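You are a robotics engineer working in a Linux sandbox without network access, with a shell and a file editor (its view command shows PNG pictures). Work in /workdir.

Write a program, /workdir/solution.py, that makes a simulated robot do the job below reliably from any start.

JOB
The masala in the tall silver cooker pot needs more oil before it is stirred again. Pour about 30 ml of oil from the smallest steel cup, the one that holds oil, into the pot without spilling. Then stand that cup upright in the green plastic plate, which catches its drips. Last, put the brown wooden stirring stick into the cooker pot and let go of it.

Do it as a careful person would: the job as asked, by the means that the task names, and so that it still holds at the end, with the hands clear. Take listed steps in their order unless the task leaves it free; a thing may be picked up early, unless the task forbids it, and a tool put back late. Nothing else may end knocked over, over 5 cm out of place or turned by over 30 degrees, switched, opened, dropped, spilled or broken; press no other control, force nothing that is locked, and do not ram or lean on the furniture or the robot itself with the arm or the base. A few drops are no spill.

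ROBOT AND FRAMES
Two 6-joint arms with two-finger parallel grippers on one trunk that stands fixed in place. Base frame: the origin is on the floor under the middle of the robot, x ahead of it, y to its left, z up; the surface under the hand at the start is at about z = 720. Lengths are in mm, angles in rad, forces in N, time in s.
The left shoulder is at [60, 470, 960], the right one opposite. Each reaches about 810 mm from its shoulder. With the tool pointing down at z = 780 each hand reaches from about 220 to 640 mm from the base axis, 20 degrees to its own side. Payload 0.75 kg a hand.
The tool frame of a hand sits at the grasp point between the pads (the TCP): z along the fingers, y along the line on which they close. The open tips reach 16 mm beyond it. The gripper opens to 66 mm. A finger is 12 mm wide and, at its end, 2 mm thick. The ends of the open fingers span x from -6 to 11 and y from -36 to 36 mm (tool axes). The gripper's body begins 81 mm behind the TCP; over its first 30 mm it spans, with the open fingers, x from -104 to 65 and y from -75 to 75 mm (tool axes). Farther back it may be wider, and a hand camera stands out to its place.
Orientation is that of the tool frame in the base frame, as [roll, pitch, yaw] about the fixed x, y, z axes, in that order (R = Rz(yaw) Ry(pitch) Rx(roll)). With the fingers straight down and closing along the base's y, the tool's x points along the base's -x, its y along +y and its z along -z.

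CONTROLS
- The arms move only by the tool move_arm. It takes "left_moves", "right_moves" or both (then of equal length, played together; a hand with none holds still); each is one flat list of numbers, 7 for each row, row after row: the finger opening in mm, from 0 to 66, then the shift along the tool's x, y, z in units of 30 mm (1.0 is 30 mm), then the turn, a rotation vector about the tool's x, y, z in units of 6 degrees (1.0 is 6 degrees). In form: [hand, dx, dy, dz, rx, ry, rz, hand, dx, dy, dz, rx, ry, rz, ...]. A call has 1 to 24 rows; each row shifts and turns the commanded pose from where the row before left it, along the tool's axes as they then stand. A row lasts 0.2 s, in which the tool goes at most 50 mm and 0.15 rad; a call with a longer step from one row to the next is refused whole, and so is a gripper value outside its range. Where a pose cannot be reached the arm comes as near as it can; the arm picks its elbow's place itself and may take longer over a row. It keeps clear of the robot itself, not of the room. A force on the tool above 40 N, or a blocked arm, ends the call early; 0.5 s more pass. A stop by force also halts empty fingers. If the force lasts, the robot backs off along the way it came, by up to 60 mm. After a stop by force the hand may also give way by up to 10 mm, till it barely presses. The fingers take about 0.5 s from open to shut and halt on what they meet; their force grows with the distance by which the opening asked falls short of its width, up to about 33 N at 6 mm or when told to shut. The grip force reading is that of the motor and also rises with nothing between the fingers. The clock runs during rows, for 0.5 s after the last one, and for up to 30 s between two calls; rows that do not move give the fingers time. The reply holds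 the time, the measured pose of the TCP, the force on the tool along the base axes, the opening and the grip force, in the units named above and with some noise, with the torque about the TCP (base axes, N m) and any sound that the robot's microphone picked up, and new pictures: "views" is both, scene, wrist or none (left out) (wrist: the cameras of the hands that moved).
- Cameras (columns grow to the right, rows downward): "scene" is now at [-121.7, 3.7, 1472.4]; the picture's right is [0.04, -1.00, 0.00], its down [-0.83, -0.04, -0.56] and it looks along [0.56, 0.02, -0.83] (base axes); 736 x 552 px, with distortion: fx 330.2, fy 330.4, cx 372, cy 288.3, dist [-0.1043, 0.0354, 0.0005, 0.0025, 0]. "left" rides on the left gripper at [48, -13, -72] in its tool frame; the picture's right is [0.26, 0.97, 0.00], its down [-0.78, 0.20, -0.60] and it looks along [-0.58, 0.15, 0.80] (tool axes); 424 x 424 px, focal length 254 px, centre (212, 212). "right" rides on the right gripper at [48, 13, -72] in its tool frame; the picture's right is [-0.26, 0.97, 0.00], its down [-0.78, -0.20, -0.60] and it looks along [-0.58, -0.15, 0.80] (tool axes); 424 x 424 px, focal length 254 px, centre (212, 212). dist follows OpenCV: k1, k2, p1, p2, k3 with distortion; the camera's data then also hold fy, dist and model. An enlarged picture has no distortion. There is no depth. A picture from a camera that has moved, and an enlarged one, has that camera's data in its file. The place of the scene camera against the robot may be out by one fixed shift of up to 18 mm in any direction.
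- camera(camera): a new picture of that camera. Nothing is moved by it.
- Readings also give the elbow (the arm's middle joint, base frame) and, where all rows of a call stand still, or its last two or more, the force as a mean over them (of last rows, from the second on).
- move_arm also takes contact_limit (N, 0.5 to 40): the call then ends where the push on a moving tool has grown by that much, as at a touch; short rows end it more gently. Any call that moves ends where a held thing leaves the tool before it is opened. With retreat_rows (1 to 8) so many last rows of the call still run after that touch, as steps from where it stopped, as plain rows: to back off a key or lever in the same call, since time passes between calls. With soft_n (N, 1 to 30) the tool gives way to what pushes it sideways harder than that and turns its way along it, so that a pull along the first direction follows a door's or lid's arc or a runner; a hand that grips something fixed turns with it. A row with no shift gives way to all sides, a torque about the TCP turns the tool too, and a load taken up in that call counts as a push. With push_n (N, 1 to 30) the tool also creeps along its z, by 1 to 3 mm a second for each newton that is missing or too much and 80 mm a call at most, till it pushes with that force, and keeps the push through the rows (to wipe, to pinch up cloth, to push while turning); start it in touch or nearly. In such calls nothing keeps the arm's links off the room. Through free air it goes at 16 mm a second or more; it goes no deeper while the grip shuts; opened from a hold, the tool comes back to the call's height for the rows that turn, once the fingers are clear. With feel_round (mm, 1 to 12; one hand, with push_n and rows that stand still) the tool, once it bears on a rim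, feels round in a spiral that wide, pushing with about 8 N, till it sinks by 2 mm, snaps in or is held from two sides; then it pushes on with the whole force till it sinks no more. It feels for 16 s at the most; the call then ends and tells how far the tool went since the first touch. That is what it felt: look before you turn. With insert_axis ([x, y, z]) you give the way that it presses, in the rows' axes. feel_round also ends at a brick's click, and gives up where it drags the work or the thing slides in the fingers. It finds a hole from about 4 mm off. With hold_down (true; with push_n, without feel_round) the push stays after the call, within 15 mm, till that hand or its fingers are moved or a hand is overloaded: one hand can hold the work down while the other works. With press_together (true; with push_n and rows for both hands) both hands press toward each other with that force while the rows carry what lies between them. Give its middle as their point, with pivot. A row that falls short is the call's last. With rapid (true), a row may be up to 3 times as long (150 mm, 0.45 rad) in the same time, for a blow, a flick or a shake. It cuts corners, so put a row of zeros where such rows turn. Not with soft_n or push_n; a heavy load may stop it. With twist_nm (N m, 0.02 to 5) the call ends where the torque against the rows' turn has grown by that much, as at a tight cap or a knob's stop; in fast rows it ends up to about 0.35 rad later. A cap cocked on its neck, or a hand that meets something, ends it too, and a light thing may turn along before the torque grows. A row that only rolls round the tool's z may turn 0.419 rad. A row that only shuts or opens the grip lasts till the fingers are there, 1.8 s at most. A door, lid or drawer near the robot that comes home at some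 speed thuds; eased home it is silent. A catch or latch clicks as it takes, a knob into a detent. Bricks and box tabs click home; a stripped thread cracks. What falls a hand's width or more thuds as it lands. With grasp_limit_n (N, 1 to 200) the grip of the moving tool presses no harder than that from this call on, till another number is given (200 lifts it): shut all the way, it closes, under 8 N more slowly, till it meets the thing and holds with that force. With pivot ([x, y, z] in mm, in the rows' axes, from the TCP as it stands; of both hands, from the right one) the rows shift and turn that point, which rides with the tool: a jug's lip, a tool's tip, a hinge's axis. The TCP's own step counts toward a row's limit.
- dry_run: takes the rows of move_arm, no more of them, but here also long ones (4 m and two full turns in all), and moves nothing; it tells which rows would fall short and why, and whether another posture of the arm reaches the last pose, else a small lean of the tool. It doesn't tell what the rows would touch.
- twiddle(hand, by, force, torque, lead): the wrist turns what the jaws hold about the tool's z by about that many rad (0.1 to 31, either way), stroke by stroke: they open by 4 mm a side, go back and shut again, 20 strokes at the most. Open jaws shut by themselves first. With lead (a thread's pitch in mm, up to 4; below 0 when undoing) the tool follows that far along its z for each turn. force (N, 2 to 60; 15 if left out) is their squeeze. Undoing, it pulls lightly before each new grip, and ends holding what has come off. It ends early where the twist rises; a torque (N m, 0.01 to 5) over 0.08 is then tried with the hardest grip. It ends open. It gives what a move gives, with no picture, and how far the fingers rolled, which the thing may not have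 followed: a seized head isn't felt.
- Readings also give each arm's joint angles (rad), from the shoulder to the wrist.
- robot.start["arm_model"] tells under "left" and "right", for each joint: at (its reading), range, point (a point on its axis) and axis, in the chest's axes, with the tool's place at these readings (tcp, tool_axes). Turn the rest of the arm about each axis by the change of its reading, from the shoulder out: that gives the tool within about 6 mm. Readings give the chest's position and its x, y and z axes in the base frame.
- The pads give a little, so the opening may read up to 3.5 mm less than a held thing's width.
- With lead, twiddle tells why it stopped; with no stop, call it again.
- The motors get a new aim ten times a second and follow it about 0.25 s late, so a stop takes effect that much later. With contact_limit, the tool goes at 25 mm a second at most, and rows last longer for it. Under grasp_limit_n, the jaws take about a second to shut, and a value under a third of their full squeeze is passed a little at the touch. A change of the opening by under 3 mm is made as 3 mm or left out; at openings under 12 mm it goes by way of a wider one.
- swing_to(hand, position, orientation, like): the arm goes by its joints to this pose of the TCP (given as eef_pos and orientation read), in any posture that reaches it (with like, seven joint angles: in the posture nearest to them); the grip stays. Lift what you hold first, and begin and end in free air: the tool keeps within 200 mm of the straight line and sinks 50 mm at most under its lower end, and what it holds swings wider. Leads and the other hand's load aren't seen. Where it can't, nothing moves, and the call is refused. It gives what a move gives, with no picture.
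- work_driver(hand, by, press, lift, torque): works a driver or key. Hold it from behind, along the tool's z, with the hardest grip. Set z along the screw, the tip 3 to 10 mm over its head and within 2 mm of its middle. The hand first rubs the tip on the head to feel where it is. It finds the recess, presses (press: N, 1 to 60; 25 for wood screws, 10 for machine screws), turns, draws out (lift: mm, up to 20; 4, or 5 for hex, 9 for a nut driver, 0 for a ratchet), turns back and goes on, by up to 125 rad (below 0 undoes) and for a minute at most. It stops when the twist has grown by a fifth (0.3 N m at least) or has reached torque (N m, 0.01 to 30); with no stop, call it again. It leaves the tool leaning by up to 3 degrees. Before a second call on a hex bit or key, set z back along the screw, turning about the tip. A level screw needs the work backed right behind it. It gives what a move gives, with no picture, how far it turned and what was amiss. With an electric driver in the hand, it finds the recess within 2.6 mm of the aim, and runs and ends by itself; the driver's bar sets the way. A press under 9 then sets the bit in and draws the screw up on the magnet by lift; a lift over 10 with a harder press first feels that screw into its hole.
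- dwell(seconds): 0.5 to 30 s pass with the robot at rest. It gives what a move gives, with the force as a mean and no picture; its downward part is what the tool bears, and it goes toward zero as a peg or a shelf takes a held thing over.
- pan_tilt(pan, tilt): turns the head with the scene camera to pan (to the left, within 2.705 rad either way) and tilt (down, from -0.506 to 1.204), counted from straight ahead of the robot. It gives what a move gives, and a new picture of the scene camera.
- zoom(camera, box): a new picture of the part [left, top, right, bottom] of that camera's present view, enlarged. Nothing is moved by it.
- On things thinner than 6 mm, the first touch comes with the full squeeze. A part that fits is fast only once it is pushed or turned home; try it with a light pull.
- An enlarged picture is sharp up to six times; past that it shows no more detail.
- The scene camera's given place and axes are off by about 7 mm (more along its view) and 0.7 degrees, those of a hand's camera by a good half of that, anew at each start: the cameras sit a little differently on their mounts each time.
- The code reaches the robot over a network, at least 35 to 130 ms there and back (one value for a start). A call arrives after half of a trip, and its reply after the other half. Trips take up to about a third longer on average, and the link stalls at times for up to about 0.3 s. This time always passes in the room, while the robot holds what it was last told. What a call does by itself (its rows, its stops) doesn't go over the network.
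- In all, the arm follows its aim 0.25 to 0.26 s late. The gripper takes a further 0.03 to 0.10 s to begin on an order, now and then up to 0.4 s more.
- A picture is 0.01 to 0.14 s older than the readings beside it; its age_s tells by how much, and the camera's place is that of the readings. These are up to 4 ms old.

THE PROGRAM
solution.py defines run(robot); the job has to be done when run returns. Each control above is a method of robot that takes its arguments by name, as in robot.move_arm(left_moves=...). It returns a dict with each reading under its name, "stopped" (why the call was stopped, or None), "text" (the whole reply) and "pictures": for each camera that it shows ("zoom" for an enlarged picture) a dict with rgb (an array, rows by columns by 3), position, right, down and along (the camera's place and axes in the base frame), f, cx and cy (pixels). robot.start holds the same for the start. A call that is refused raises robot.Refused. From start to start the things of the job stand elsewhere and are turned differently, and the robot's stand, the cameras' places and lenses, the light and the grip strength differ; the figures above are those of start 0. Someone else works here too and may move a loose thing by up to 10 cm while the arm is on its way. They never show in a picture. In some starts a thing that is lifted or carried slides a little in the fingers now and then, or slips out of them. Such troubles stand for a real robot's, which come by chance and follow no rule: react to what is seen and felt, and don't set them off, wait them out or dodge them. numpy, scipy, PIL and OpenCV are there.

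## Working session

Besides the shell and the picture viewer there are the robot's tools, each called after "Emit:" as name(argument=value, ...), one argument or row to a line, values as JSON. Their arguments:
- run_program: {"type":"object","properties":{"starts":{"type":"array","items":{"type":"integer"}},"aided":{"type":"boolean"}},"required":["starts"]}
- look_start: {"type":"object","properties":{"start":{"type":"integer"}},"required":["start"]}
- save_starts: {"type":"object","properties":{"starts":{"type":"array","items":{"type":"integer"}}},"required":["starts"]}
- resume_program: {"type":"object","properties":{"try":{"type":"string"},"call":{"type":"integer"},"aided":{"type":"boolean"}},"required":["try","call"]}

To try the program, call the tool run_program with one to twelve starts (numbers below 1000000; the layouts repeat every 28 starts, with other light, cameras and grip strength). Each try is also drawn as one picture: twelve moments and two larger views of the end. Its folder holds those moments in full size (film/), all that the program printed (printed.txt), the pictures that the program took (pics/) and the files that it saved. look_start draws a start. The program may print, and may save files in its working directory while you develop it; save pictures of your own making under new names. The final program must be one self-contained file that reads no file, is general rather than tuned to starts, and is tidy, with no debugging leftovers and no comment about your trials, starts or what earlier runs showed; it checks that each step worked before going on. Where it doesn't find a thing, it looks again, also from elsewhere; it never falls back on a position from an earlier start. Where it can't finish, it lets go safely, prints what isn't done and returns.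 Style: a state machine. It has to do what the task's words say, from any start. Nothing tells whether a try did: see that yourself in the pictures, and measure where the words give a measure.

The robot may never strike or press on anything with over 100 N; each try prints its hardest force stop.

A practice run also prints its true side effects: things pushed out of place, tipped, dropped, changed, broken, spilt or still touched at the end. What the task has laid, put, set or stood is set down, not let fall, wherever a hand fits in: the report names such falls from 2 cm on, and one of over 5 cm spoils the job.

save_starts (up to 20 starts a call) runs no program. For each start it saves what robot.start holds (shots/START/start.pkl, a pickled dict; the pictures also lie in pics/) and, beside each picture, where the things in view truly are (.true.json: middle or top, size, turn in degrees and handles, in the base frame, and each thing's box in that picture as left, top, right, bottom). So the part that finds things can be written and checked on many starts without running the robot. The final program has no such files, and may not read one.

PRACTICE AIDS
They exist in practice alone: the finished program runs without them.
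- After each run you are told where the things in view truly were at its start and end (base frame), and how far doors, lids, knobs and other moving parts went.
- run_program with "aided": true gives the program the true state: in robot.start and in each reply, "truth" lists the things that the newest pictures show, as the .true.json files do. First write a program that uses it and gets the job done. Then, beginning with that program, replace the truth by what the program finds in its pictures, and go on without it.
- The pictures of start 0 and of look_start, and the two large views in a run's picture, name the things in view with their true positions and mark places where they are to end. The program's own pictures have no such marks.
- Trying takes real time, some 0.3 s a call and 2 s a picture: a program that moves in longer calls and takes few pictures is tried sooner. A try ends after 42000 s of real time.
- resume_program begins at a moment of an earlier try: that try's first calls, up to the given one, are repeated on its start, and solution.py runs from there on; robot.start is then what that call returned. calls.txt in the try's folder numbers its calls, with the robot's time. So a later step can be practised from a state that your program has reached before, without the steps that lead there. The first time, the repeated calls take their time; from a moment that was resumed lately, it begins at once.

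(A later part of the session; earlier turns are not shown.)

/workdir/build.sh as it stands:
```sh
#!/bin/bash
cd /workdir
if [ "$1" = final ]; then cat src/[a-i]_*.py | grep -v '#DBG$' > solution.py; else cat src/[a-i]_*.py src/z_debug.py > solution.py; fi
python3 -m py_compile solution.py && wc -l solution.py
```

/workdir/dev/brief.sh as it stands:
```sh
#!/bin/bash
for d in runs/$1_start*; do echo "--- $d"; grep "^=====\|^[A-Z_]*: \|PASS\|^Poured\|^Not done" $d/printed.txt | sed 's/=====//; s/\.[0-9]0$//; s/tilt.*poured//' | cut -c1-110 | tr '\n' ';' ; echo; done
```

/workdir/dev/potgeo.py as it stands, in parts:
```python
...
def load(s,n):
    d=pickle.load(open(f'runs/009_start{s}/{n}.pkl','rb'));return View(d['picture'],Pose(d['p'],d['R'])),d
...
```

Emit:
run_program(
  starts=[42,43,44,45,46,47,49,51,52,53,54,55],
)

```text
start 42: the program ran to its end; ended at 235 s after 177 calls; force stops 0; side effects: none; picture: runs/016_start42/film.png
truly, at the start (base frame, mm): small oil cup middle [537.0, -299.0, 751.0], turned 103.0 degrees; pressure cooker pot middle [480.0, 0.0, 788.0], turned -90.0 degrees; green plastic plate middle [380.0, -242.0, 729.0], turned 110.0 degrees; wooden stirring stick middle [426.0, 356.0, 724.0], turned 133.0 degrees
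truly, at the end (base frame, mm): small oil cup middle [376.0, -240.0, 755.0], turned 118.0 degrees; pressure cooker pot middle [480.0, 0.0, 788.0], turned -90.0 degrees; green plastic plate middle [378.0, -243.0, 729.0], turned 110.0 degrees; wooden stirring stick middle [483.0, 1.0, 767.0], turned -47.0 degrees
truly, parts that move: power key slides from 0 (shut) to 2 (open) mm: -0 at the start, -0 to -0 on the way, -0 at the end; black gas knob turns from 0 (shut) to 160 (open) degrees: 0 at the start, 0 to 0 on the way, 0 at the end; plus key slides from 0 (shut) to 2 (open) mm: -0 at the start, -0 to -0 on the way, -0 at the end; matchbox tray slides from 0 (shut) to 36 (open) mm: 0 at the start, 0 to 0 on the way, 0 at the end
Poured about 28.4 ml of oil into the pot.
The job is done.

start 43: the program ran to its end; ended at 249 s after 172 calls; force stops 0; side effects: none; picture: runs/016_start43/film.png
truly, at the start (base frame, mm): small oil cup middle [535.0, -137.0, 751.0], turned -3.0 degrees; pressure cooker pot middle [423.0, 62.0, 788.0], turned 119.0 degrees; green plastic plate middle [385.0, -276.0, 729.0], turned 175.0 degrees; wooden stirring stick middle [520.0, 305.0, 724.0], turned -145.0 degrees
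truly, at the end (base frame, mm): small oil cup middle [383.0, -274.0, 755.0], turned -9.0 degrees; pressure cooker pot middle [423.0, 62.0, 788.0], turned 119.0 degrees; green plastic plate middle [382.0, -277.0, 729.0], turned 174.0 degrees; wooden stirring stick middle [423.0, 64.0, 768.0], turned 175.0 degrees
truly, parts that move: black gas knob turns from 0 (shut) to 160 (open) degrees: 0 at the start, 0 to 0 on the way, 0 at the end; power key slides from 0 (shut) to 2 (open) mm: -0 at the start, -0 to -0 on the way, -0 at the end; plus key slides from 0 (shut) to 2 (open) mm: -0 at the start, -0 to -0 on the way, -0 at the end; matchbox tray slides from 0 (shut) to 36 (open) mm: 0 at the start, 0 to 0 on the way, 0 at the end
Poured about 29.7 ml of oil into the pot.
The job is done.

start 44: the program ran to its end; ended at 251 s after 194 calls; force stops 0; side effects: none; picture: runs/016_start44/film.png
truly, at the start (base frame, mm): small oil cup middle [463.0, -199.0, 751.0], turned 172.0 degrees; pressure cooker pot middle [430.0, 0.0, 788.0], turned -90.0 degrees; green plastic plate middle [308.0, -291.0, 729.0], turned 16.0 degrees; wooden stirring stick middle [393.0, 350.0, 724.0], turned -140.0 degrees; blue jar lid middle [648.0, -39.0, 838.0], turned -90.0 degrees; turmeric jar middle [648.0, -39.0, 781.0], turned -90.0 degrees; soya chunk middle [619.0, -182.0, 728.0], turned -171.0 degrees
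truly, at the end (base frame, mm): small oil cup middle [308.0, -291.0, 755.0], turned 168.0 degrees; pressure cooker pot middle [430.0, 0.0, 788.0], turned -90.0 degrees; green plastic plate middle [308.0, -291.0, 729.0], turned 16.0 degrees; wooden stirring stick middle [433.0, 1.0, 768.0], turned -51.0 degrees
truly, parts that move: power key slides from 0 (shut) to 2 (open) mm: -0 at the start, -0 to -0 on the way, -0 at the end; black gas knob turns from 0 (shut) to 160 (open) degrees: 0 at the start, 0 to 0 on the way, 0 at the end; plus key slides from 0 (shut) to 2 (open) mm: -0 at the start, -0 to -0 on the way, -0 at the end; minus key slides from 0 (shut) to 2 (open) mm: -0 at the start, -0 to -0 on the way, -0 at the end; matchbox tray slides from 0 (shut) to 36 (open) mm: 0 at the start, 0 to 0 on the way, 0 at the end
TAKE_CUP: the cup is not under the hand
TAKE_CUP: the cup is not under the hand
Poured about 31.4 ml of oil into the pot.
The job is done.

start 45: the program ran to its end; ended at 249 s after 187 calls; force stops 0; side effects: none; picture: runs/016_start45/film.png
truly, at the start (base frame, mm): small oil cup middle [479.0, -254.0, 751.0], turned 127.0 degrees; pressure cooker pot middle [430.0, 50.0, 788.0], turned -90.0 degrees; green plastic plate middle [314.0, -171.0, 729.0], turned 8.0 degrees; wooden stirring stick middle [301.0, 423.0, 724.0], turned -143.0 degrees; blue jar lid middle [648.0, 11.0, 838.0], turned -90.0 degrees; eggshell half middle [613.0, 93.0, 732.0], turned 160.0 degrees; soya chunk middle [619.0, -132.0, 728.0], turned -171.0 degrees; eggshell half middle [626.0, 139.0, 732.0], turned 110.0 degrees; open soya chunk packet middle [635.0, -146.0, 734.0]
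truly, at the end (base frame, mm): small oil cup middle [305.0, -179.0, 755.0], turned 151.0 degrees; pressure cooker pot middle [430.0, 50.0, 788.0], turned -90.0 degrees; green plastic plate middle [311.0, -180.0, 729.0], turned 6.0 degrees; wooden stirring stick middle [421.0, 45.0, 770.0], turned -65.0 degrees
truly, parts that move: power key slides from 0 (shut) to 2 (open) mm: -0 at the start, -0 to -0 on the way, -0 at the end; black gas knob turns from 0 (shut) to 160 (open) degrees: 0 at the start, 0 to 0 on the way, 0 at the end; plus key slides from 0 (shut) to 2 (open) mm: -0 at the start, -0 to -0 on the way, -0 at the end; minus key slides from 0 (shut) to 2 (open) mm: -0 at the start, -0 to -0 on the way, -0 at the end; matchbox tray slides from 0 (shut) to 36 (open) mm: 0 at the start, 0 to 0 on the way, 0 at the end
TAKE_STICK: the stick is not seen lying where it was
Poured about 29.8 ml of oil into the pot.
The job is done.

start 46: the program ran to its end; ended at 235 s after 176 calls; force stops 0; side effects: none; picture: runs/016_start46/film.png
truly, at the start (base frame, mm): small oil cup middle [493.0, -271.0, 751.0], turned 171.0 degrees; pressure cooker pot middle [335.0, 17.0, 788.0], turned 95.0 degrees; green plastic plate middle [339.0, -208.0, 729.0], turned 1.0 degrees; wooden stirring stick middle [427.0, 395.0, 724.0], turned 118.0 degrees; blue jar lid middle [648.0, 11.0, 838.0], turned -90.0 degrees; eggshell half middle [579.0, 59.0, 732.0], turned -150.0 degrees
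truly, at the end (base frame, mm): small oil cup middle [336.0, -207.0, 755.0], turned -174.0 degrees; pressure cooker pot middle [335.0, 17.0, 788.0], turned 95.0 degrees; green plastic plate middle [339.0, -208.0, 729.0], turned 1.0 degrees; wooden stirring stick middle [336.0, 14.0, 774.0], turned -58.0 degrees
truly, parts that move: matchbox tray slides from 0 (shut) to 36 (open) mm: 0 at the start, 0 to 0 on the way, 0 at the end; black gas knob turns from 0 (shut) to 160 (open) degrees: 0 at the start, 0 to 0 on the way, 0 at the end
Poured about 32.4 ml of oil into the pot.
The job is done.

start 47: the program ran to its end; ended at 237 s after 170 calls; force stops 0; side effects: none; picture: runs/016_start47/film.png
truly, at the start (base frame, mm): small oil cup middle [527.0, -183.0, 751.0], turned -82.0 degrees; pressure cooker pot middle [480.0, 0.0, 788.0], turned -90.0 degrees; green plastic plate middle [368.0, -248.0, 729.0], turned -161.0 degrees; wooden stirring stick middle [325.0, 400.0, 724.0], turned 113.0 degrees; blue jar lid middle [698.0, -39.0, 838.0], turned -90.0 degrees
truly, at the end (base frame, mm): small oil cup middle [366.0, -246.0, 755.0], turned -78.0 degrees; pressure cooker pot middle [480.0, 0.0, 788.0], turned -90.0 degrees; green plastic plate middle [368.0, -248.0, 729.0], turned -161.0 degrees; wooden stirring stick middle [482.0, 0.0, 766.0], turned -46.0 degrees
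truly, parts that move: power key slides from 0 (shut) to 2 (open) mm: -0 at the start, -0 to -0 on the way, -0 at the end; black gas knob turns from 0 (shut) to 160 (open) degrees: 0 at the start, 0 to 0 on the way, 0 at the end; plus key slides from 0 (shut) to 2 (open) mm: -0 at the start, -0 to -0 on the way, -0 at the end; minus key slides from 0 (shut) to 2 (open) mm: -0 at the start, -0 to -0 on the way, -0 at the end; matchbox tray slides from 0 (shut) to 36 (open) mm: 0 at the start, 0 to 0 on the way, 0 at the end
Poured about 29.3 ml of oil into the pot.
The job is done.

start 49: the program ran to its end; ended at 219 s after 163 calls; force stops 0; side effects: none; picture: runs/016_start49/film.png
truly, at the start (base frame, mm): small oil cup middle [480.0, -195.0, 751.0], turned 23.0 degrees; pressure cooker pot middle [318.0, 121.0, 788.0], turned -85.0 degrees; green plastic plate middle [308.0, -186.0, 729.0], turned 61.0 degrees; wooden stirring stick middle [483.0, 422.0, 724.0], turned -57.0 degrees; blue jar lid middle [648.0, 11.0, 838.0], turned -90.0 degrees; eggshell half middle [579.0, 59.0, 732.0], turned -150.0 degrees
truly, at the end (base frame, mm): small oil cup middle [307.0, -186.0, 755.0], turned 31.0 degrees; pressure cooker pot middle [318.0, 121.0, 788.0], turned -85.0 degrees; green plastic plate middle [308.0, -186.0, 729.0], turned 61.0 degrees; wooden stirring stick middle [321.0, 123.0, 769.0], turned 126.0 degrees
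truly, parts that move: black gas knob turns from 0 (shut) to 160 (open) degrees: 0 at the start, 0 to 0 on the way, 0 at the end; power key slides from 0 (shut) to 2 (open) mm: -0 at the start, -0 to -0 on the way, -0 at the end; plus key slides from 0 (shut) to 2 (open) mm: -0 at the start, -0 to -0 on the way, -0 at the end; matchbox tray slides from 0 (shut) to 36 (open) mm: 0 at the start, 0 to 0 on the way, 0 at the end
Poured about 29.7 ml of oil into the pot.
The job is done.

start 51: the program ran to its end; ended at 530 s after 396 calls; force stops 0; side effects: none; picture: runs/016_start51/film.png
truly, at the start (base frame, mm): small oil cup middle [505.0, -166.0, 751.0], turned 170.0 degrees; pressure cooker pot middle [430.0, 0.0, 788.0], turned -90.0 degrees; green plastic plate middle [346.0, -245.0, 729.0], turned 14.0 degrees; wooden stirring stick middle [487.0, 191.0, 724.0], turned -6.0 degrees; blue jar lid middle [648.0, -39.0, 838.0], turned -90.0 degrees
truly, at the end (base frame, mm): small oil cup middle [338.0, -241.0, 755.0], turned -180.0 degrees; pressure cooker pot middle [430.0, 0.0, 788.0], turned -90.0 degrees; green plastic plate middle [346.0, -244.0, 729.0], turned 14.0 degrees; wooden stirring stick middle [426.0, -7.0, 768.0], turned -39.0 degrees
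truly, parts that move: power key slides from 0 (shut) to 2 (open) mm: -0 at the start, -0 to -0 on the way, -0 at the end; black gas knob turns from 0 (shut) to 160 (open) degrees: 0 at the start, 0 to 0 on the way, 0 at the end; plus key slides from 0 (shut) to 2 (open) mm: -0 at the start, -0 to -0 on the way, -0 at the end; minus key slides from 0 (shut) to 2 (open) mm: -0 at the start, -0 to -0 on the way, -0 at the end; matchbox tray slides from 0 (shut) to 36 (open) mm: 0 at the start, 0 to 0 on the way, 0 at the end; brass gas spindle turns from 0 (shut) to 160 (open) degrees: 0 at the start, 0 to 0 on the way, 0 at the end
Poured about 30.5 ml of oil into the pot.
The job is done.

start 52: the program ran to its end; ended at 235 s after 171 calls; force stops 0; side effects: none; picture: runs/016_start52/film.png
truly, at the start (base frame, mm): small oil cup middle [499.0, -286.0, 751.0], turned -99.0 degrees; pressure cooker pot middle [336.0, -81.0, 788.0], turned 2.0 degrees; green plastic plate middle [352.0, -311.0, 729.0], turned 4.0 degrees; wooden stirring stick middle [502.0, 356.0, 724.0], turned -72.0 degrees; blue jar lid middle [648.0, -39.0, 838.0], turned -90.0 degrees; aluminium cover plate middle [658.0, -365.0, 801.0], turned -90.0 degrees; soya chunk middle [613.0, -209.0, 729.0], turned -148.0 degrees; soya chunk middle [619.0, -182.0, 728.0], turned -171.0 degrees; open soya chunk packet middle [635.0, -196.0, 734.0]; soya chunk middle [639.0, -204.0, 728.0], turned 108.0 degrees; soya chunk middle [639.0, -183.0, 727.0], turned 52.0 degrees
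truly, at the end (base frame, mm): small oil cup middle [351.0, -313.0, 755.0], turned -91.0 degrees; pressure cooker pot middle [336.0, -81.0, 788.0], turned 2.0 degrees; green plastic plate middle [356.0, -315.0, 729.0], turned 4.0 degrees; wooden stirring stick middle [336.0, -83.0, 769.0], turned -65.0 degrees
truly, parts that move: matchbox tray slides from 0 (shut) to 36 (open) mm: 0 at the start, 0 to 0 on the way, 0 at the end; black gas knob turns from 0 (shut) to 160 (open) degrees: 0 at the start, 0 to 0 on the way, 0 at the end; power key slides from 0 (shut) to 2 (open) mm: -0 at the start, -0 to -0 on the way, -0 at the end
Poured about 31.7 ml of oil into the pot.
The job is done.

start 53: the program ran to its end; ended at 237 s after 176 calls; force stops 0; side effects: none; picture: runs/016_start53/film.png
truly, at the start (base frame, mm): small oil cup middle [480.0, -231.0, 751.0], turned -57.0 degrees; pressure cooker pot middle [430.0, -50.0, 788.0], turned -90.0 degrees; green plastic plate middle [327.0, -357.0, 729.0], turned -10.0 degrees; wooden stirring stick middle [334.0, 283.0, 724.0], turned -124.0 degrees; blue jar lid middle [648.0, -89.0, 838.0], turned -90.0 degrees
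truly, at the end (base frame, mm): small oil cup middle [326.0, -352.0, 755.0], turned -55.0 degrees; pressure cooker pot middle [430.0, -50.0, 788.0], turned -90.0 degrees; green plastic plate middle [327.0, -357.0, 729.0], turned -10.0 degrees; wooden stirring stick middle [425.0, -54.0, 768.0], turned -52.0 degrees
truly, parts that move: power key slides from 0 (shut) to 2 (open) mm: -0 at the start, -0 to -0 on the way, -0 at the end; black gas knob turns from 0 (shut) to 160 (open) degrees: 0 at the start, 0 to 0 on the way, 0 at the end; plus key slides from 0 (shut) to 2 (open) mm: -0 at the start, -0 to -0 on the way, -0 at the end; minus key slides from 0 (shut) to 2 (open) mm: -0 at the start, -0 to -0 on the way, -0 at the end
Poured about 29.5 ml of oil into the pot.
The job is done.

start 54: the program ran to its end; ended at 269 s after 218 calls; force stops 0; side effects: none; picture: runs/016_start54/film.png
truly, at the start (base frame, mm): small oil cup middle [492.0, -327.0, 751.0], turned 26.0 degrees; pressure cooker pot middle [322.0, -31.0, 788.0], turned 177.0 degrees; green plastic plate middle [303.0, -368.0, 729.0], turned 18.0 degrees; wooden stirring stick middle [433.0, 279.0, 724.0], turned -77.0 degrees; blue jar lid middle [648.0, -39.0, 838.0], turned -90.0 degrees; eggshell half middle [579.0, 9.0, 732.0], turned -150.0 degrees
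truly, at the end (base frame, mm): small oil cup middle [317.0, -364.0, 755.0], turned 12.0 degrees; pressure cooker pot middle [322.0, -31.0, 788.0], turned 177.0 degrees; green plastic plate middle [303.0, -368.0, 729.0], turned 18.0 degrees; wooden stirring stick middle [324.0, -30.0, 768.0], turned -60.0 degrees
truly, parts that move: matchbox tray slides from 0 (shut) to 36 (open) mm: 0 at the start, 0 to 0 on the way, 0 at the end; black gas knob turns from 0 (shut) to 160 (open) degrees: 0 at the start, 0 to 0 on the way, 0 at the end
PLACE_CUP: the cup rests on something above the plate's floor
Poured about 30.0 ml of oil into the pot.
The job is done.

start 55: the program ran to its end; ended at 243 s after 177 calls; force stops 0; side effects: none; picture: runs/016_start55/film.png
truly, at the start (base frame, mm): small oil cup middle [482.0, -193.0, 751.0], turned -81.0 degrees; pressure cooker pot middle [480.0, 0.0, 788.0], turned -90.0 degrees; green plastic plate middle [371.0, -329.0, 729.0], turned -177.0 degrees; wooden stirring stick middle [480.0, 327.0, 724.0], turned -84.0 degrees
truly, at the end (base frame, mm): small oil cup middle [367.0, -327.0, 755.0], turned -87.0 degrees; pressure cooker pot middle [480.0, 0.0, 788.0], turned -90.0 degrees; green plastic plate middle [371.0, -329.0, 729.0], turned -177.0 degrees; wooden stirring stick middle [481.0, 0.0, 766.0], turned -46.0 degrees
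truly, parts that move: power key slides from 0 (shut) to 2 (open) mm: -0 at the start, -0 to -0 on the way, -0 at the end; black gas knob turns from 0 (shut) to 160 (open) degrees: 0 at the start, 0 to 0 on the way, 0 at the end; plus key slides from 0 (shut) to 2 (open) mm: -0 at the start, -0 to -0 on the way, -0 at the end; minus key slides from 0 (shut) to 2 (open) mm: -0 at the start, -0 to -0 on the way, -0 at the end; matchbox tray slides from 0 (shut) to 36 (open) mm: 0 at the start, 0 to 0 on the way, 0 at the end
Poured about 30.9 ml of oil into the pot.
The job is done.
```

```bash
cd /workdir && ls runs/016_start51/ runs/016_start51/film && python3 -c "
from PIL import Image
print(Image.open('runs/016_start51/film.png').size)"
```

```text
runs/016_start51/:
calls.txt
film
film.png
pics
printed.txt
solution.py

runs/016_start51/film:
00_0s.png
01_12s.png
02_49s.png
03_82s.png
04_121s.png
05_168s.png
06_234s.png
07_303s.png
08_383s.png
09_429s.png
10_460s.png
11_530s.png
(1280, 1000)
```

View /workdir/runs/016_start51/film.png

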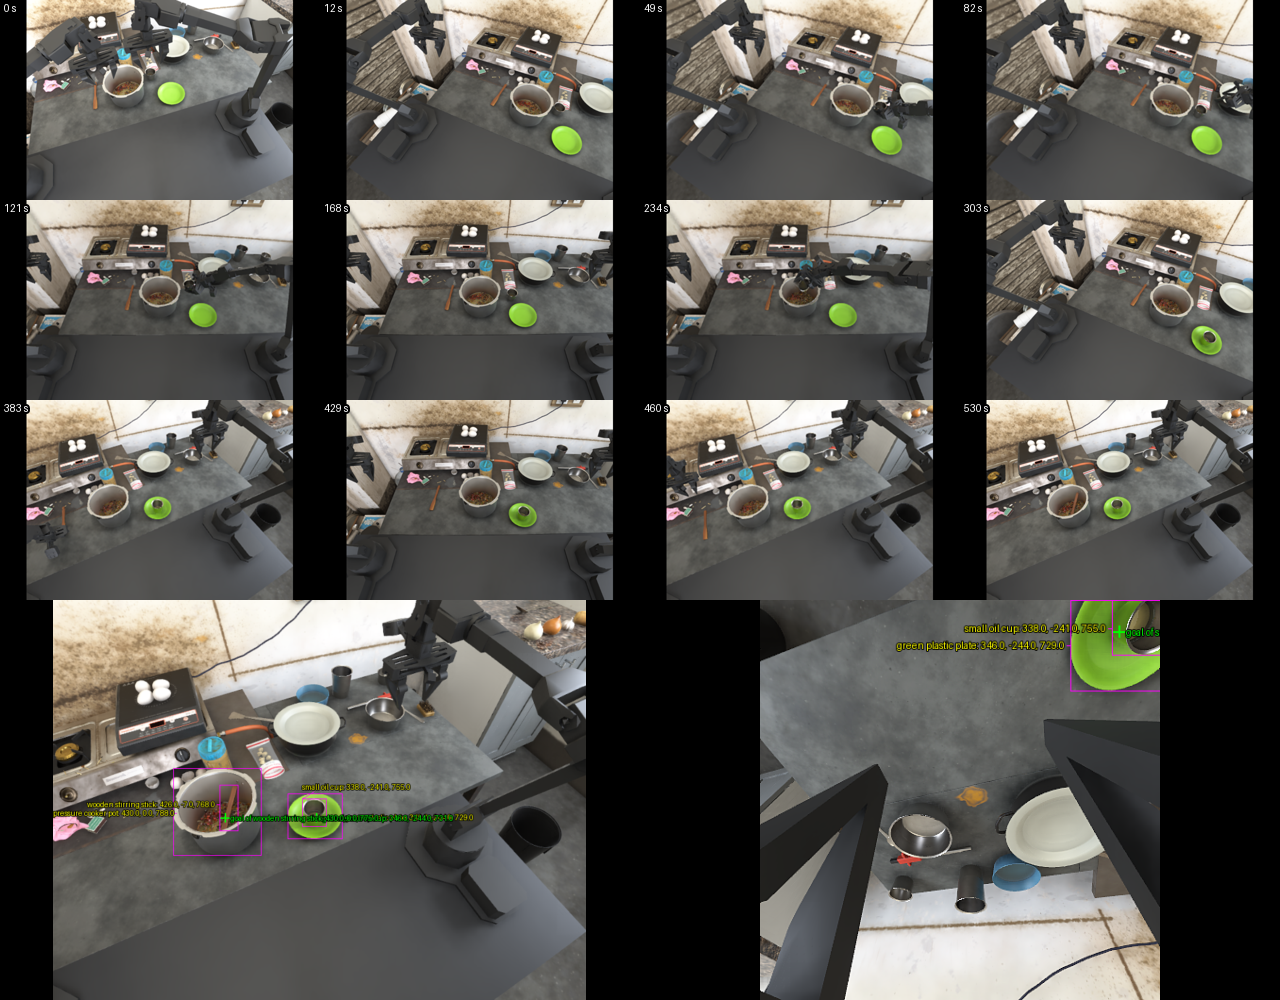

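```bash
cd /workdir && ./build.sh
```

```text
1575 solution.py
```

Emit:
run_program(
  starts=[51,44,54],
  aided=true,
)

```text
start 51: the program ran to its end; ended at 449 s after 317 calls; force stops 0; side effects: none; picture: runs/017_start51/film.png
truly, at the start (base frame, mm): small oil cup middle [505.0, -166.0, 751.0], turned 170.0 degrees; pressure cooker pot middle [430.0, 0.0, 788.0], turned -90.0 degrees; green plastic plate middle [346.0, -245.0, 729.0], turned 14.0 degrees; wooden stirring stick middle [487.0, 191.0, 724.0], turned -6.0 degrees; blue jar lid middle [648.0, -39.0, 838.0], turned -90.0 degrees
truly, at the end (base frame, mm): small oil cup middle [339.0, -238.0, 755.0], turned 174.0 degrees; pressure cooker pot middle [430.0, 0.0, 788.0], turned -90.0 degrees; green plastic plate middle [353.0, -246.0, 729.0], turned 13.0 degrees; wooden stirring stick middle [425.0, -8.0, 768.0], turned -38.0 degrees
truly, parts that move: power key slides from 0 (shut) to 2 (open) mm: -0 at the start, -0 to -0 on the way, -0 at the end; black gas knob turns from 0 (shut) to 160 (open) degrees: 0 at the start, 0 to 0 on the way, 0 at the end; plus key slides from 0 (shut) to 2 (open) mm: -0 at the start, -0 to -0 on the way, -0 at the end; minus key slides from 0 (shut) to 2 (open) mm: -0 at the start, -0 to -0 on the way, -0 at the end; matchbox tray slides from 0 (shut) to 36 (open) mm: 0 at the start, 0 to 0 on the way, 0 at the end; brass gas spindle turns from 0 (shut) to 160 (open) degrees: 0 at the start, 0 to 0 on the way, 0 at the end
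-6.0 tilt 0 z [720.0, 729.0]
touched; miss [ 8.7 -2.4 -1. ] [547.5 284.7 737.4] grip 68 0.00 0.00 1
closed 16.80
held stick 1.02 [63.4  0.4 -0.8] swing 5.99 world [482.7 298.4 723.7] 3.81 16.80 TRUE [485.0, 289.0, 726.0] yaw -5.0 tilt 0 z [721.0, 731.0]
===== PLACE_STICK 418.20
cooker pot recognise [421.    4.  718.7] 0.47 [0.49 0.48 0.96 0.19]
locate cooker pot [419.3   4.9 720. ] TRUE [430.0, 0.0, 788.0] yaw -90.0 tilt 0 z [720.0, 855.0]
held stick 1.00 [63.1  0.4 -0.4] swing -0.19 world [483. 299. 925.] 2.90 16.60 TRUE [484.0, 290.0, 924.0] yaw -5.0 tilt 2 z [916.0, 932.0]
plan lay the stick into the pot ease 1.00 cost 0.00
held stick 1.02 [63.1  0.4 -0.5] swing -0.24 world [483.  298.9 925.4] 2.88 16.60 TRUE [484.0, 290.0, 924.0] yaw -5.0 tilt 2 z [916.0, 932.0]
held stick 0.92 [63.4  0.4 -0.2] swing 0.84 world [419.9   1.2 963.3] 40.29 16.60 TRUE [413.0, -11.0, 969.0] yaw -45.0 tilt 38 z [903.0, 1035.0]
cooker pot recognise [420.5   3.9 719.1] 0.47 [0.44 0.48 0.94 0.17]
locate cooker pot [419.3   4.9 720. ] TRUE [430.0, 0.0, 788.0] yaw -90.0 tilt 0 z [720.0, 855.0]
entry [418.5  -2.4 719.4] [427.3  17.1 730.1] 23.00 [0.1  0.09 0.14 0.  ] [0. 0. 0.]
held stick 0.96 [63.4  0.4 -0.2] swing 0.70 world [418.   -2.4 948.7] 40.45 16.60 TRUE [411.0, -15.0, 954.0] yaw -45.0 tilt 38 z [888.0, 1020.0]
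held stick 0.98 [62.9  0.4  0. ] swing 0.29 world [417.8  -0.5 872.9] 39.71 16.60 TRUE [410.0, -12.0, 878.0] yaw -44.0 tilt 38 z [812.0, 944.0]
held stick 0.98 [62.6  0.3  0. ] swing 0.87 world [419.    1.  816.7] 37.11 16.60 TRUE [411.0, -11.0, 821.0] yaw -45.0 tilt 36 z [759.0, 884.0]
held stick 0.90 [63.   0.2  0.9] swing 3.45 world [421.5  -5.  774.4] 34.88 16.60 TRUE [412.0, -16.0, 782.0] yaw -46.0 tilt 31 z [727.0, 837.0]
release TRUE [412.0, -16.0, 782.0] yaw -46.0 tilt 31 z [727.0, 837.0] TRUE [430.0, 0.0, 788.0] yaw -90.0 tilt 0 z [720.0, 855.0] [3.3, -5.0, 4.7]
===== LOOK_IN_POT 440.40
cooker pot recognise [420.8   4.  719. ] 0.46 [0.43 0.38 0.83 0.16]
locate cooker pot [419.4   4.9 720. ] TRUE [430.0, 0.0, 788.0] yaw -90.0 tilt 0 z [720.0, 855.0]
cooker pot recognise [422.2   1.2 719.3] 0.23 [0.46 0.42 0.87 0.43]
pot [421.4   0.1 719.5] lean [-0.7 -1.5  0. ] TRUE [430.0, 0.0, 788.0] yaw -90.0 tilt 0 z [720.0, 855.0]
stick in pot 0.28
cooker pot recognise [420.6   3.9 719.1] 0.46 [0.47 0.49 0.96 0.17]
locate cooker pot [419.4   4.9 720. ] TRUE [430.0, 0.0, 788.0] yaw -90.0 tilt 0 z [720.0, 855.0]
Poured about 30.1 ml of oil into the pot.
The job is done.

start 44: the program ran to its end; ended at 106 s after 78 calls; force stops 0; side effects: none; picture: runs/017_start44/film.png
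truly, at the start (base frame, mm): small oil cup middle [463.0, -199.0, 751.0], turned 172.0 degrees; pressure cooker pot middle [430.0, 0.0, 788.0], turned -90.0 degrees; green plastic plate middle [308.0, -291.0, 729.0], turned 16.0 degrees; wooden stirring stick middle [393.0, 350.0, 724.0], turned -140.0 degrees; blue jar lid middle [648.0, -39.0, 838.0], turned -90.0 degrees; turmeric jar middle [648.0, -39.0, 781.0], turned -90.0 degrees; soya chunk middle [619.0, -182.0, 728.0], turned -171.0 degrees
truly, at the end (base frame, mm): small oil cup middle [463.0, -199.0, 751.0], turned 172.0 degrees; pressure cooker pot middle [430.0, 0.0, 788.0], turned -90.0 degrees; green plastic plate middle [308.0, -291.0, 729.0], turned 16.0 degrees; wooden stirring stick middle [393.0, 350.0, 724.0], turned -140.0 degrees
0. ] TRUE [308.0, -291.0, 729.0] yaw 16.0 tilt 0 z [720.0, 739.0]
===== TAKE_CUP 64.10
oil cup recognise [ 483.8 -185.4  701.4] 2.01 [0.94 0.86 0.21]
locate oil cup [ 466.3 -181.7  720. ] TRUE [463.0, -199.0, 751.0] yaw 172.0 tilt 0 z [720.0, 782.0]
plan reach the cup's place ease 0.78 cost 0.28
oil cup recognise [ 462.9 -198.   710.3] 3.27 [0.48 0.71 1.  ]
oil cup recognise [ 544.2 -194.8  750.7] 1.36 [0.28 0.1  0.13]
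TAKE_CUP: the cup is not under the hand
===== RECOVER 71.40
===== SURVEY 71.40
cooker pot recognise [439.6  15.9 718.7] 1.10 [0.42 0.52 0.94 0.37]
locate cooker pot [438.1  13.3 720. ] TRUE [430.0, 0.0, 788.0] yaw -90.0 tilt 0 z [720.0, 855.0]
green plate recognise [ 320.2 -275.1  707.3] 1.20 [1.]
locate green plate [ 312.7 -270.9  720. ] TRUE [308.0, -291.0, 729.0] yaw 16.0 tilt 0 z [720.0, 739.0]
===== TAKE_CUP 77.80
oil cup recognise [ 483.4 -185.2  701.9] 2.10 [0.94 0.83 0.19]
locate oil cup [ 466.2 -181.8  720. ] TRUE [463.0, -199.0, 751.0] yaw 172.0 tilt 0 z [720.0, 782.0]
plan reach the cup's place ease 0.78 cost 0.28
oil cup recognise [ 462.9 -198.6  709.7] 3.61 [0.48 0.69 1.  ]
oil cup recognise [ 547.7 -193.2  747.2] 1.34 [0.27 0.12 0.13]
TAKE_CUP: the cup is not under the hand
===== RECOVER 85.10
===== SURVEY 85.10
cooker pot recognise [439.6  15.9 718.7] 1.09 [0.43 0.53 0.94 0.37]
locate cooker pot [438.2  13.3 720. ] TRUE [430.0, 0.0, 788.0] yaw -90.0 tilt 0 z [720.0, 855.0]
green plate recognise [ 320.3 -275.2  707.2] 1.18 [1.]
locate green plate [ 312.7 -270.9  720. ] TRUE [308.0, -291.0, 729.0] yaw 16.0 tilt 0 z [720.0, 739.0]
===== TAKE_CUP 91.50
oil cup recognise [ 483.5 -185.1  701.8] 2.17 [0.94 0.83 0.19]
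locate oil cup [ 466.2 -181.8  720. ] TRUE [463.0, -199.0, 751.0] yaw 172.0 tilt 0 z [720.0, 782.0]
plan reach the cup's place ease 0.78 cost 0.28
oil cup recognise [ 462.9 -197.8  710.1] 3.18 [0.46 0.73 1.  ]
oil cup recognise [ 544.9 -193.8  749.9] 1.24 [0.23 0.12 0.12]
TAKE_CUP: the cup is not under the hand
===== RECOVER 98.80
===== SURVEY 98.80
cooker pot recognise [439.6  15.9 718.7] 1.10 [0.42 0.52 0.94 0.37]
locate cooker pot [438.1  13.3 720. ] TRUE [430.0, 0.0, 788.0] yaw -90.0 tilt 0 z [720.0, 855.0]
green plate recognise [ 320.3 -275.2  707.2] 1.18 [1.]
locate green plate [ 312.7 -270.9  720. ] TRUE [308.0, -291.0, 729.0] yaw 16.0 tilt 0 z [720.0, 739.0]
===== GIVE_UP 105.30
Poured about 0.0 ml of oil into the pot.
Not done: the oil is not all poured; the cup is not in the plate; the stick is not in the pot.

start 54: the program ran to its end; ended at 235 s after 191 calls; force stops 0; side effects: none; picture: runs/017_start54/film.png
truly, at the start (base frame, mm): small oil cup middle [492.0, -327.0, 751.0], turned 26.0 degrees; pressure cooker pot middle [322.0, -31.0, 788.0], turned 177.0 degrees; green plastic plate middle [303.0, -368.0, 729.0], turned 18.0 degrees; wooden stirring stick middle [433.0, 279.0, 724.0], turned -77.0 degrees; blue jar lid middle [648.0, -39.0, 838.0], turned -90.0 degrees; eggshell half middle [579.0, 9.0, 732.0], turned -150.0 degrees
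truly, at the end (base frame, mm): small oil cup middle [297.0, -367.0, 755.0], turned 34.0 degrees; pressure cooker pot middle [322.0, -31.0, 788.0], turned 177.0 degrees; green plastic plate middle [303.0, -368.0, 729.0], turned 18.0 degrees; wooden stirring stick middle [326.0, -29.0, 768.0], turned -60.0 degrees
truly, parts that move: matchbox tray slides from 0 (shut) to 36 (open) mm: 0 at the start, 0 to 0 on the way, 0 at the end; black gas knob turns from 0 (shut) to 160 (open) degrees: 0 at the start, 0 to 0 on the way, 0 at the end
729.0]
touched; miss [2.4 2.1 0.2] [444.  206.6 736.4] grip 68 0.00 0.00 1
closed 16.50
held stick 1.04 [65.3  0.2 -1.1] swing -1.69 world [432.6 274.1 728. ] -2.72 16.50 TRUE [432.0, 278.0, 725.0] yaw -78.0 tilt 0 z [720.0, 729.0]
===== PLACE_STICK 206.00
cooker pot recognise [318.4 -43.1 721.2] 0.53 [0.49 0.47 0.99 0.37]
locate cooker pot [319.5 -44.4 720. ] TRUE [322.0, -31.0, 788.0] yaw 177.0 tilt 0 z [720.0, 855.0]
held stick 1.00 [64.2  0.1 -0.3] swing -0.40 world [430.9 275.3 932.2] -4.08 16.50 TRUE [430.0, 279.0, 928.0] yaw -79.0 tilt 1 z [923.0, 934.0]
plan lay the stick into the pot ease 0.89 cost 0.00
held stick 1.00 [64.3  0.1 -0.3] swing -0.24 world [431.  275.3 932.2] -3.90 16.50 TRUE [430.0, 279.0, 928.0] yaw -79.0 tilt 1 z [923.0, 934.0]
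held stick 1.00 [65.6  0.3 -0.2] swing 1.10 world [314.8 -31.5 969.8] 40.97 16.50 TRUE [320.0, -28.0, 966.0] yaw -62.0 tilt 42 z [895.0, 1036.0]
cooker pot recognise [318.5 -43.1 721. ] 0.50 [0.48 0.46 0.96 0.31]
locate cooker pot [319.5 -44.3 720. ] TRUE [322.0, -31.0, 788.0] yaw 177.0 tilt 0 z [720.0, 855.0]
entry [316.  -34.  719.1] [318.8 -33.5 723. ] 1.20 [0.06 0.16 0.2  0.  ] [2.  0.3 0. ]
held stick 1.00 [65.7  0.3 -0.4] swing 0.98 world [315.1 -33.9 947.5] 39.88 16.50 TRUE [321.0, -30.0, 944.0] yaw -60.0 tilt 41 z [875.0, 1013.0]
held stick 1.00 [65.4  0.2 -0.3] swing 0.50 world [318.2 -32.4 875.8] 39.36 16.50 TRUE [325.0, -28.0, 872.0] yaw -60.0 tilt 41 z [803.0, 940.0]
held stick 1.00 [64.9  0.3 -0.6] swing 0.32 world [315.6 -31.6 817.1] 36.33 16.50 TRUE [323.0, -26.0, 812.0] yaw -61.0 tilt 38 z [747.0, 878.0]
held stick 0.82 [65.7  0.2 -0.3] swing -2.17 world [317.9 -34.5 779.7] 29.34 16.50 TRUE [325.0, -28.0, 777.0] yaw -60.0 tilt 29 z [724.0, 830.0]
release TRUE [325.0, -28.0, 777.0] yaw -60.0 tilt 29 z [724.0, 830.0] TRUE [322.0, -31.0, 788.0] yaw 177.0 tilt 0 z [720.0, 855.0] [1.8, -3.1, 6.2]
===== LOOK_IN_POT 226.70
cooker pot recognise [318.3 -43.1 721.3] 0.51 [0.43 0.43 0.87 0.34]
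locate cooker pot [319.5 -44.3 720. ] TRUE [322.0, -31.0, 788.0] yaw 177.0 tilt 0 z [720.0, 855.0]
cooker pot recognise [317.2 -32.9 719.9] 0.09 [0.41 0.4  0.96 0.53]
pot [317.4 -33.4 720. ] lean [-0.1  2.4  0. ] TRUE [322.0, -31.0, 788.0] yaw 177.0 tilt 0 z [720.0, 855.0]
stick in pot 0.28
cooker pot recognise [318.5 -43.1 721.1] 0.48 [0.49 0.47 1.   0.37]
locate cooker pot [319.6 -44.3 720. ] TRUE [322.0, -31.0, 788.0] yaw 177.0 tilt 0 z [720.0, 855.0]
Poured about 31.4 ml of oil into the pot.
The job is done.
```

```bash
cd /workdir && cp dev/final_v1.py solution.py; dev/brief.sh 017
```

```text
--- runs/017_start44
 SURVEY 0; TAKE_CUP 6;TAKE_CUP: the cup is not under the hand; RECOVER 16; SURVEY 16; TAKE_CUP 22;TAKE_CUP: the cup is not under the hand; RECOVER 30; SURVEY 30; TAKE_CUP 36;TAKE_CUP: the cup is not under the hand; RECOVER 43; SURVEY 43; TAKE_CUP 50;TAKE_CUP: the cup is not under the hand; RECOVER 57; SURVEY 57; TAKE_CUP 64;TAKE_CUP: the cup is not under the hand; RECOVER 71; SURVEY 71; TAKE_CUP 77;TAKE_CUP: the cup is not under the hand; RECOVER 85; SURVEY 85; TAKE_CUP 91;TAKE_CUP: the cup is not under the hand; RECOVER 98; SURVEY 98; GIVE_UP 105;Poured about 0.0 ml of oil into the pot.;Not done: the oil is not all poured; the cup is not in the plate; the stick is not in the pot.;
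--- runs/017_start51
 SURVEY 0; TAKE_CUP 6; POUR 37;PASS 0  19.64;PASS 1  30.07; PLACE_CUP 92; CHECK_CUP 135; LOOK_IN_POT 141; TAKE_STICK 155; SHIFT_STICK 177; SURVEY 247; LOOK_IN_POT 256; TAKE_STICK 266;TAKE_STICK: the left arm was stopped: stopped in row 7 (left hand): the held thing left the tool; the commande; RECOVER 332; SURVEY 335; LOOK_IN_POT 340; TAKE_STICK 350; PLACE_STICK 418; LOOK_IN_POT 440;Poured about 30.1 ml of oil into the pot.;
--- runs/017_start54
 SURVEY 0; TAKE_CUP 6; POUR 37;PASS 0  18.76;PASS 1  31; PLACE_CUP 92; CHECK_CUP 134; LOOK_IN_POT 141; TAKE_STICK 158; PLACE_STICK 206; LOOK_IN_POT 226;Poured about 31.4 ml of oil into the pot.;
```

```bash
cd /workdir; grep "recognise\|^=====" runs/017_start51/printed.txt | cut -c1-90 | uniq | sed -n 1,200p | awk '!/cooker pot/ && !/green plate/' | head -70; ls runs/017_start44/pics | head -20; python3 -c "
from PIL import Image
import glob
fs=[sorted(glob.glob('runs/017_start44/pics/*right.png'))[1],sorted(glob.glob('runs/016_start51/pics/*right.png'))[1]]
im=Image.new('RGB',(600*2,600))
for i,f in enumerate(fs): im.paste(Image.open(f).resize((600,600)),(600*i,0))
im.save('dev/tmp.png'); print(fs)"
```

```text
===== SURVEY 0.00
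===== TAKE_CUP 6.90
oil cup recognise [ 509.1 -160.2  709. ] 1.85 [0.66 0.72 0.21]
oil cup recognise [ 500.3 -177.6  749.4] 8.29 [0.14 0.16 0.  ]
oil cup recognise [ 628.9 -679.8  737.6] 6.79 [0.21 0.16 0.  ]
oil cup recognise [ 536.8 -597.6  791. ] 10.06 [0.18 0.02 0.  ]
oil cup recognise [456.7 -12.4 688.2] 2.45 [0.16 0.31 0.1 ]
oil cup recognise [416.2 -13.9 706.5] 4.25 [0.22 0.17 0.07]
oil cup recognise [ 508.1 -157.8  709.6] 1.85 [0.61 0.69 0.2 ]
oil cup recognise [ 514.2 -163.2  712. ] 2.43 [0.71 0.56 1.  ]
===== POUR 37.20
oil cup recognise [422.5  -6.4 872.2] 2.98 [0.46 0.64 0.07]
===== PLACE_CUP 92.00
oil cup recognise [ 345.2 -235.9  795.7] 3.09 [0.64 0.59 0.16]
oil cup recognise [ 340.4 -236.6  753.7] 2.13 [0.53 0.68 0.21]
===== CHECK_CUP 135.00
oil cup recognise [ 344.6 -234.6  705.6] 1.24 [0.5  0.83 0.28]
oil cup recognise [ 268.9 -171.6  759.4] 6.37 [0.13 0.18 0.07]
oil cup recognise [ 343.3 -235.3  708.8] 0.88 [0.59 0.82 0.3 ]
oil cup recognise [ 341.2 -232.7  664.7] 5.86 [0.02 0.38 0.03]
oil cup recognise [ 606.7 -655.3  759.5] 10.82 [0.23 0.16 0.  ]
oil cup recognise [ 594.  -648.8  749.9] 3.82 [0.22 0.03 0.  ]
oil cup recognise [ 341.6 -232.6  709.9] 0.71 [0.54 0.83 0.27]
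===== LOOK_IN_POT 141.80
===== TAKE_STICK 155.80
stick recognise [242.5 487.5 724.5] 180.00 0.00
stick recognise [380.  495.  724.5] 180.00 0.00
stick recognise [500.3 511.6 728.9] 165.25 0.17
stick recognise [491.4 169.6 700. ] -12.16 0.92
===== SHIFT_STICK 177.10
stick recognise [478.8 182.5 723.8] -11.81 1.00
===== SURVEY 247.40
===== LOOK_IN_POT 256.50
===== TAKE_STICK 266.80
stick recognise [245.  487.5 724.5] 180.00 0.00
stick recognise [375.  492.5 724.5] 180.00 0.00
stick recognise [500.  512.  729.6] 165.03 0.19
stick recognise [495.4 353.4 471. ] 163.09 0.58
stick recognise [346.9 292.1 726.4] 167.53 0.32
stick recognise [474.6 265.8 723.6] -12.29 1.00
stick recognise [474.9 272.1 724.3] -11.89 1.00
===== RECOVER 332.10
===== SURVEY 335.90
===== LOOK_IN_POT 340.40
===== TAKE_STICK 350.70
stick recognise [240.  487.5 724.5] 4.00 0.00
stick recognise [370.  495.  724.5] 180.00 0.00
stick recognise [497.9 509.5 731.4] 164.29 0.18
stick recognise [483.1 265.3 729.7] -12.85 0.92
stick recognise [477.6 276.7 724.8] -12.17 1.00
===== PLACE_STICK 418.20
===== LOOK_IN_POT 440.40
000_left.json
000_left.png
000_right.json
000_right.png
000_scene.json
000_scene.png
004_scene.json
004_scene.png
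005_scene.json
005_scene.png
006_zoom.json
006_zoom.png
007_scene.json
007_scene.png
008_zoom.json
008_zoom.png
009_scene.json
009_scene.png
010_zoom.json
010_zoom.png
['runs/017_start44/pics/015_right.png', 'runs/016_start51/pics/018_right.png']
```

View /workdir/dev/tmp.png

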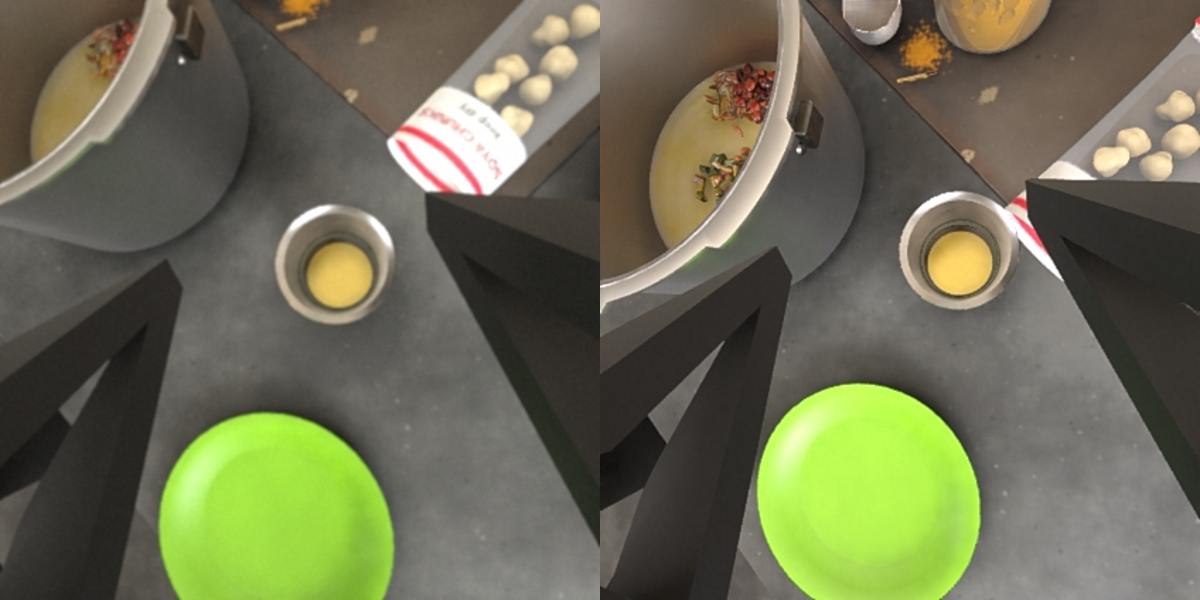

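```bash
cd /workdir && cat dev/util.py; cat runs/016_start44/pics/006_zoom.json; echo; ls shots/16 shots/16/pics; python3 -c "
import json
d=json.load(open('shots/16/pics/000_scene.true.json'))
print(d if isinstance(d,dict) else d[0])" | cut -c1-600; nproc
```

```text
import json,glob,os
def loadpic(f):
    d=json.load(open(f[:-4]+'.json'))
    d={k:(np.array(v,float) if isinstance(v,list) else v) for k,v in d.items()}
    d['rgb']=cv2.imread(f)[...,::-1].copy();return d
def draw(im,pix,col,k=1):
    for u in np.reshape(pix,(-1,2)):
        if np.all(abs(u)<5000): cv2.circle(im,(int((u[0]+.5)*k),int((u[1]+.5)*k)),1,col,-1)
def sheet(ims,out,cols=3):
    h=max(i.shape[0] for i in ims);w=max(i.shape[1] for i in ims);rows=(len(ims)+cols-1)//cols
    m=np.zeros((rows*h,min(cols,len(ims))*w,3),np.uint8)
    for k,i in enumerate(ims): m[k//cols*h:k//cols*h+i.shape[0],k%cols*w:k%cols*w+i.shape[1]]=i
    cv2.imwrite(out,m[...,::-1])
{"position": [-119.1, -0.1, 1475.0], "right": [-0.0017, -1.0, 0.0], "down": [-0.8138, 0.0014, -0.5811], "along": [0.5811, -0.001, -0.8138], "f": 1481.8, "cx": 400.2, "cy": 370.3, "age_s": 0.102}
shots/16:
pics
start.pkl

shots/16/pics:
000_left.json
000_left.png
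000_left.true.json
000_right.json
000_right.png
000_right.true.json
000_scene.json
000_scene.png
000_scene.true.json
{'time_s': 0.0, 'things': [{'name': 'small oil cup', 'centre': [463.0, -199.0, 751.0], 'size': [66.0, 66.0, 62.0], 'yaw': 172.0, 'tilt': 0, 'foot_top_z': [720.0, 782.0], 'box': [424, 223, 455, 260]}, {'name': 'pressure cooker pot', 'centre': [430.0, 0.0, 788.0], 'size': [220.0, 220.0, 135.0], 'yaw': -90.0, 'tilt': 0, 'foot_top_z': [720.0, 855.0], 'box': [290, 189, 404, 305]}, {'name': 'green plastic plate', 'centre': [308.0, -291.0, 729.0], 'size': [160.0, 160.0, 19.0], 'yaw': 16.0, 'tilt': 0, 'foot_top_z': [720.0, 739.0], 'box': [455, 272, 531, 338]}, {'name': 'wooden stirring stick', 'centre
2
```

Emit:
save_starts(
  starts=[1001,1002,1003,1004,1005,1006,1007,1008,1009,1010,1011,1012,1013,1014,1015,1016,1017,1018,1019,1020],
)

```text
shots/1001: start.pkl, pics/000_scene.true.json, pics/000_right.true.json, pics/000_left.true.json
shots/1002: start.pkl, pics/000_scene.true.json, pics/000_right.true.json, pics/000_left.true.json
shots/1003: start.pkl, pics/000_scene.true.json, pics/000_right.true.json, pics/000_left.true.json
shots/1004: start.pkl, pics/000_scene.true.json, pics/000_right.true.json, pics/000_left.true.json
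shots/1005: start.pkl, pics/000_scene.true.json, pics/000_right.true.json, pics/000_left.true.json
shots/1006: start.pkl, pics/000_scene.true.json, pics/000_right.true.json, pics/000_left.true.json
shots/1007: start.pkl, pics/000_scene.true.json, pics/000_right.true.json, pics/000_left.true.json
shots/1008: start.pkl, pics/000_scene.true.json, pics/000_right.true.json, pics/000_left.true.json
shots/1009: start.pkl, pics/000_scene.true.json, pics/000_right.true.json, pics/000_left.true.json
shots/1010: start.pkl, pics/000_scene.true.json, pics/000_right.true.json, pics/000_left.true.json
shots/1011: start.pkl, pics/000_scene.true.json, pics/000_right.true.json, pics/000_left.true.json
shots/1012: start.pkl, pics/000_scene.true.json, pics/000_right.true.json, pics/000_left.true.json
shots/1013: start.pkl, pics/000_scene.true.json, pics/000_right.true.json, pics/000_left.true.json
shots/1014: start.pkl, pics/000_scene.true.json, pics/000_right.true.json, pics/000_left.true.json
shots/1015: start.pkl, pics/000_scene.true.json, pics/000_right.true.json, pics/000_left.true.json
shots/1016: start.pkl, pics/000_scene.true.json, pics/000_right.true.json, pics/000_left.true.json
shots/1017: start.pkl, pics/000_scene.true.json, pics/000_right.true.json, pics/000_left.true.json
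shots/1018: start.pkl, pics/000_scene.true.json, pics/000_right.true.json, pics/000_left.true.json
shots/1019: start.pkl, pics/000_scene.true.json, pics/000_right.true.json, pics/000_left.true.json
shots/1020: start.pkl, pics/000_scene.true.json, pics/000_right.true.json, pics/000_left.true.json
```

Emit:
save_starts(
  starts=[1021,1022,1023,1024,1025,1026,1027,1028,1029,1030,1031,1032,1033,1034,1035,1036,1037,1038,1039,1040],
)

```text
shots/1021: start.pkl, pics/000_scene.true.json, pics/000_right.true.json, pics/000_left.true.json
shots/1022: start.pkl, pics/000_scene.true.json, pics/000_right.true.json, pics/000_left.true.json
shots/1023: start.pkl, pics/000_scene.true.json, pics/000_right.true.json, pics/000_left.true.json
shots/1024: start.pkl, pics/000_scene.true.json, pics/000_right.true.json, pics/000_left.true.json
shots/1025: start.pkl, pics/000_scene.true.json, pics/000_right.true.json, pics/000_left.true.json
shots/1026: start.pkl, pics/000_scene.true.json, pics/000_right.true.json, pics/000_left.true.json
shots/1027: start.pkl, pics/000_scene.true.json, pics/000_right.true.json, pics/000_left.true.json
shots/1028: start.pkl, pics/000_scene.true.json, pics/000_right.true.json, pics/000_left.true.json
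shots/1029: start.pkl, pics/000_scene.true.json, pics/000_right.true.json, pics/000_left.true.json
shots/1030: start.pkl, pics/000_scene.true.json, pics/000_right.true.json, pics/000_left.true.json
shots/1031: start.pkl, pics/000_scene.true.json, pics/000_right.true.json, pics/000_left.true.json
shots/1032: start.pkl, pics/000_scene.true.json, pics/000_right.true.json, pics/000_left.true.json
shots/1033: start.pkl, pics/000_scene.true.json, pics/000_right.true.json, pics/000_left.true.json
shots/1034: start.pkl, pics/000_scene.true.json, pics/000_right.true.json, pics/000_left.true.json
shots/1035: start.pkl, pics/000_scene.true.json, pics/000_right.true.json, pics/000_left.true.json
shots/1036: start.pkl, pics/000_scene.true.json, pics/000_right.true.json, pics/000_left.true.json
shots/1037: start.pkl, pics/000_scene.true.json, pics/000_right.true.json, pics/000_left.true.json
shots/1038: start.pkl, pics/000_scene.true.json, pics/000_right.true.json, pics/000_left.true.json
shots/1039: start.pkl, pics/000_scene.true.json, pics/000_right.true.json, pics/000_left.true.json
shots/1040: start.pkl, pics/000_scene.true.json, pics/000_right.true.json, pics/000_left.true.json
```

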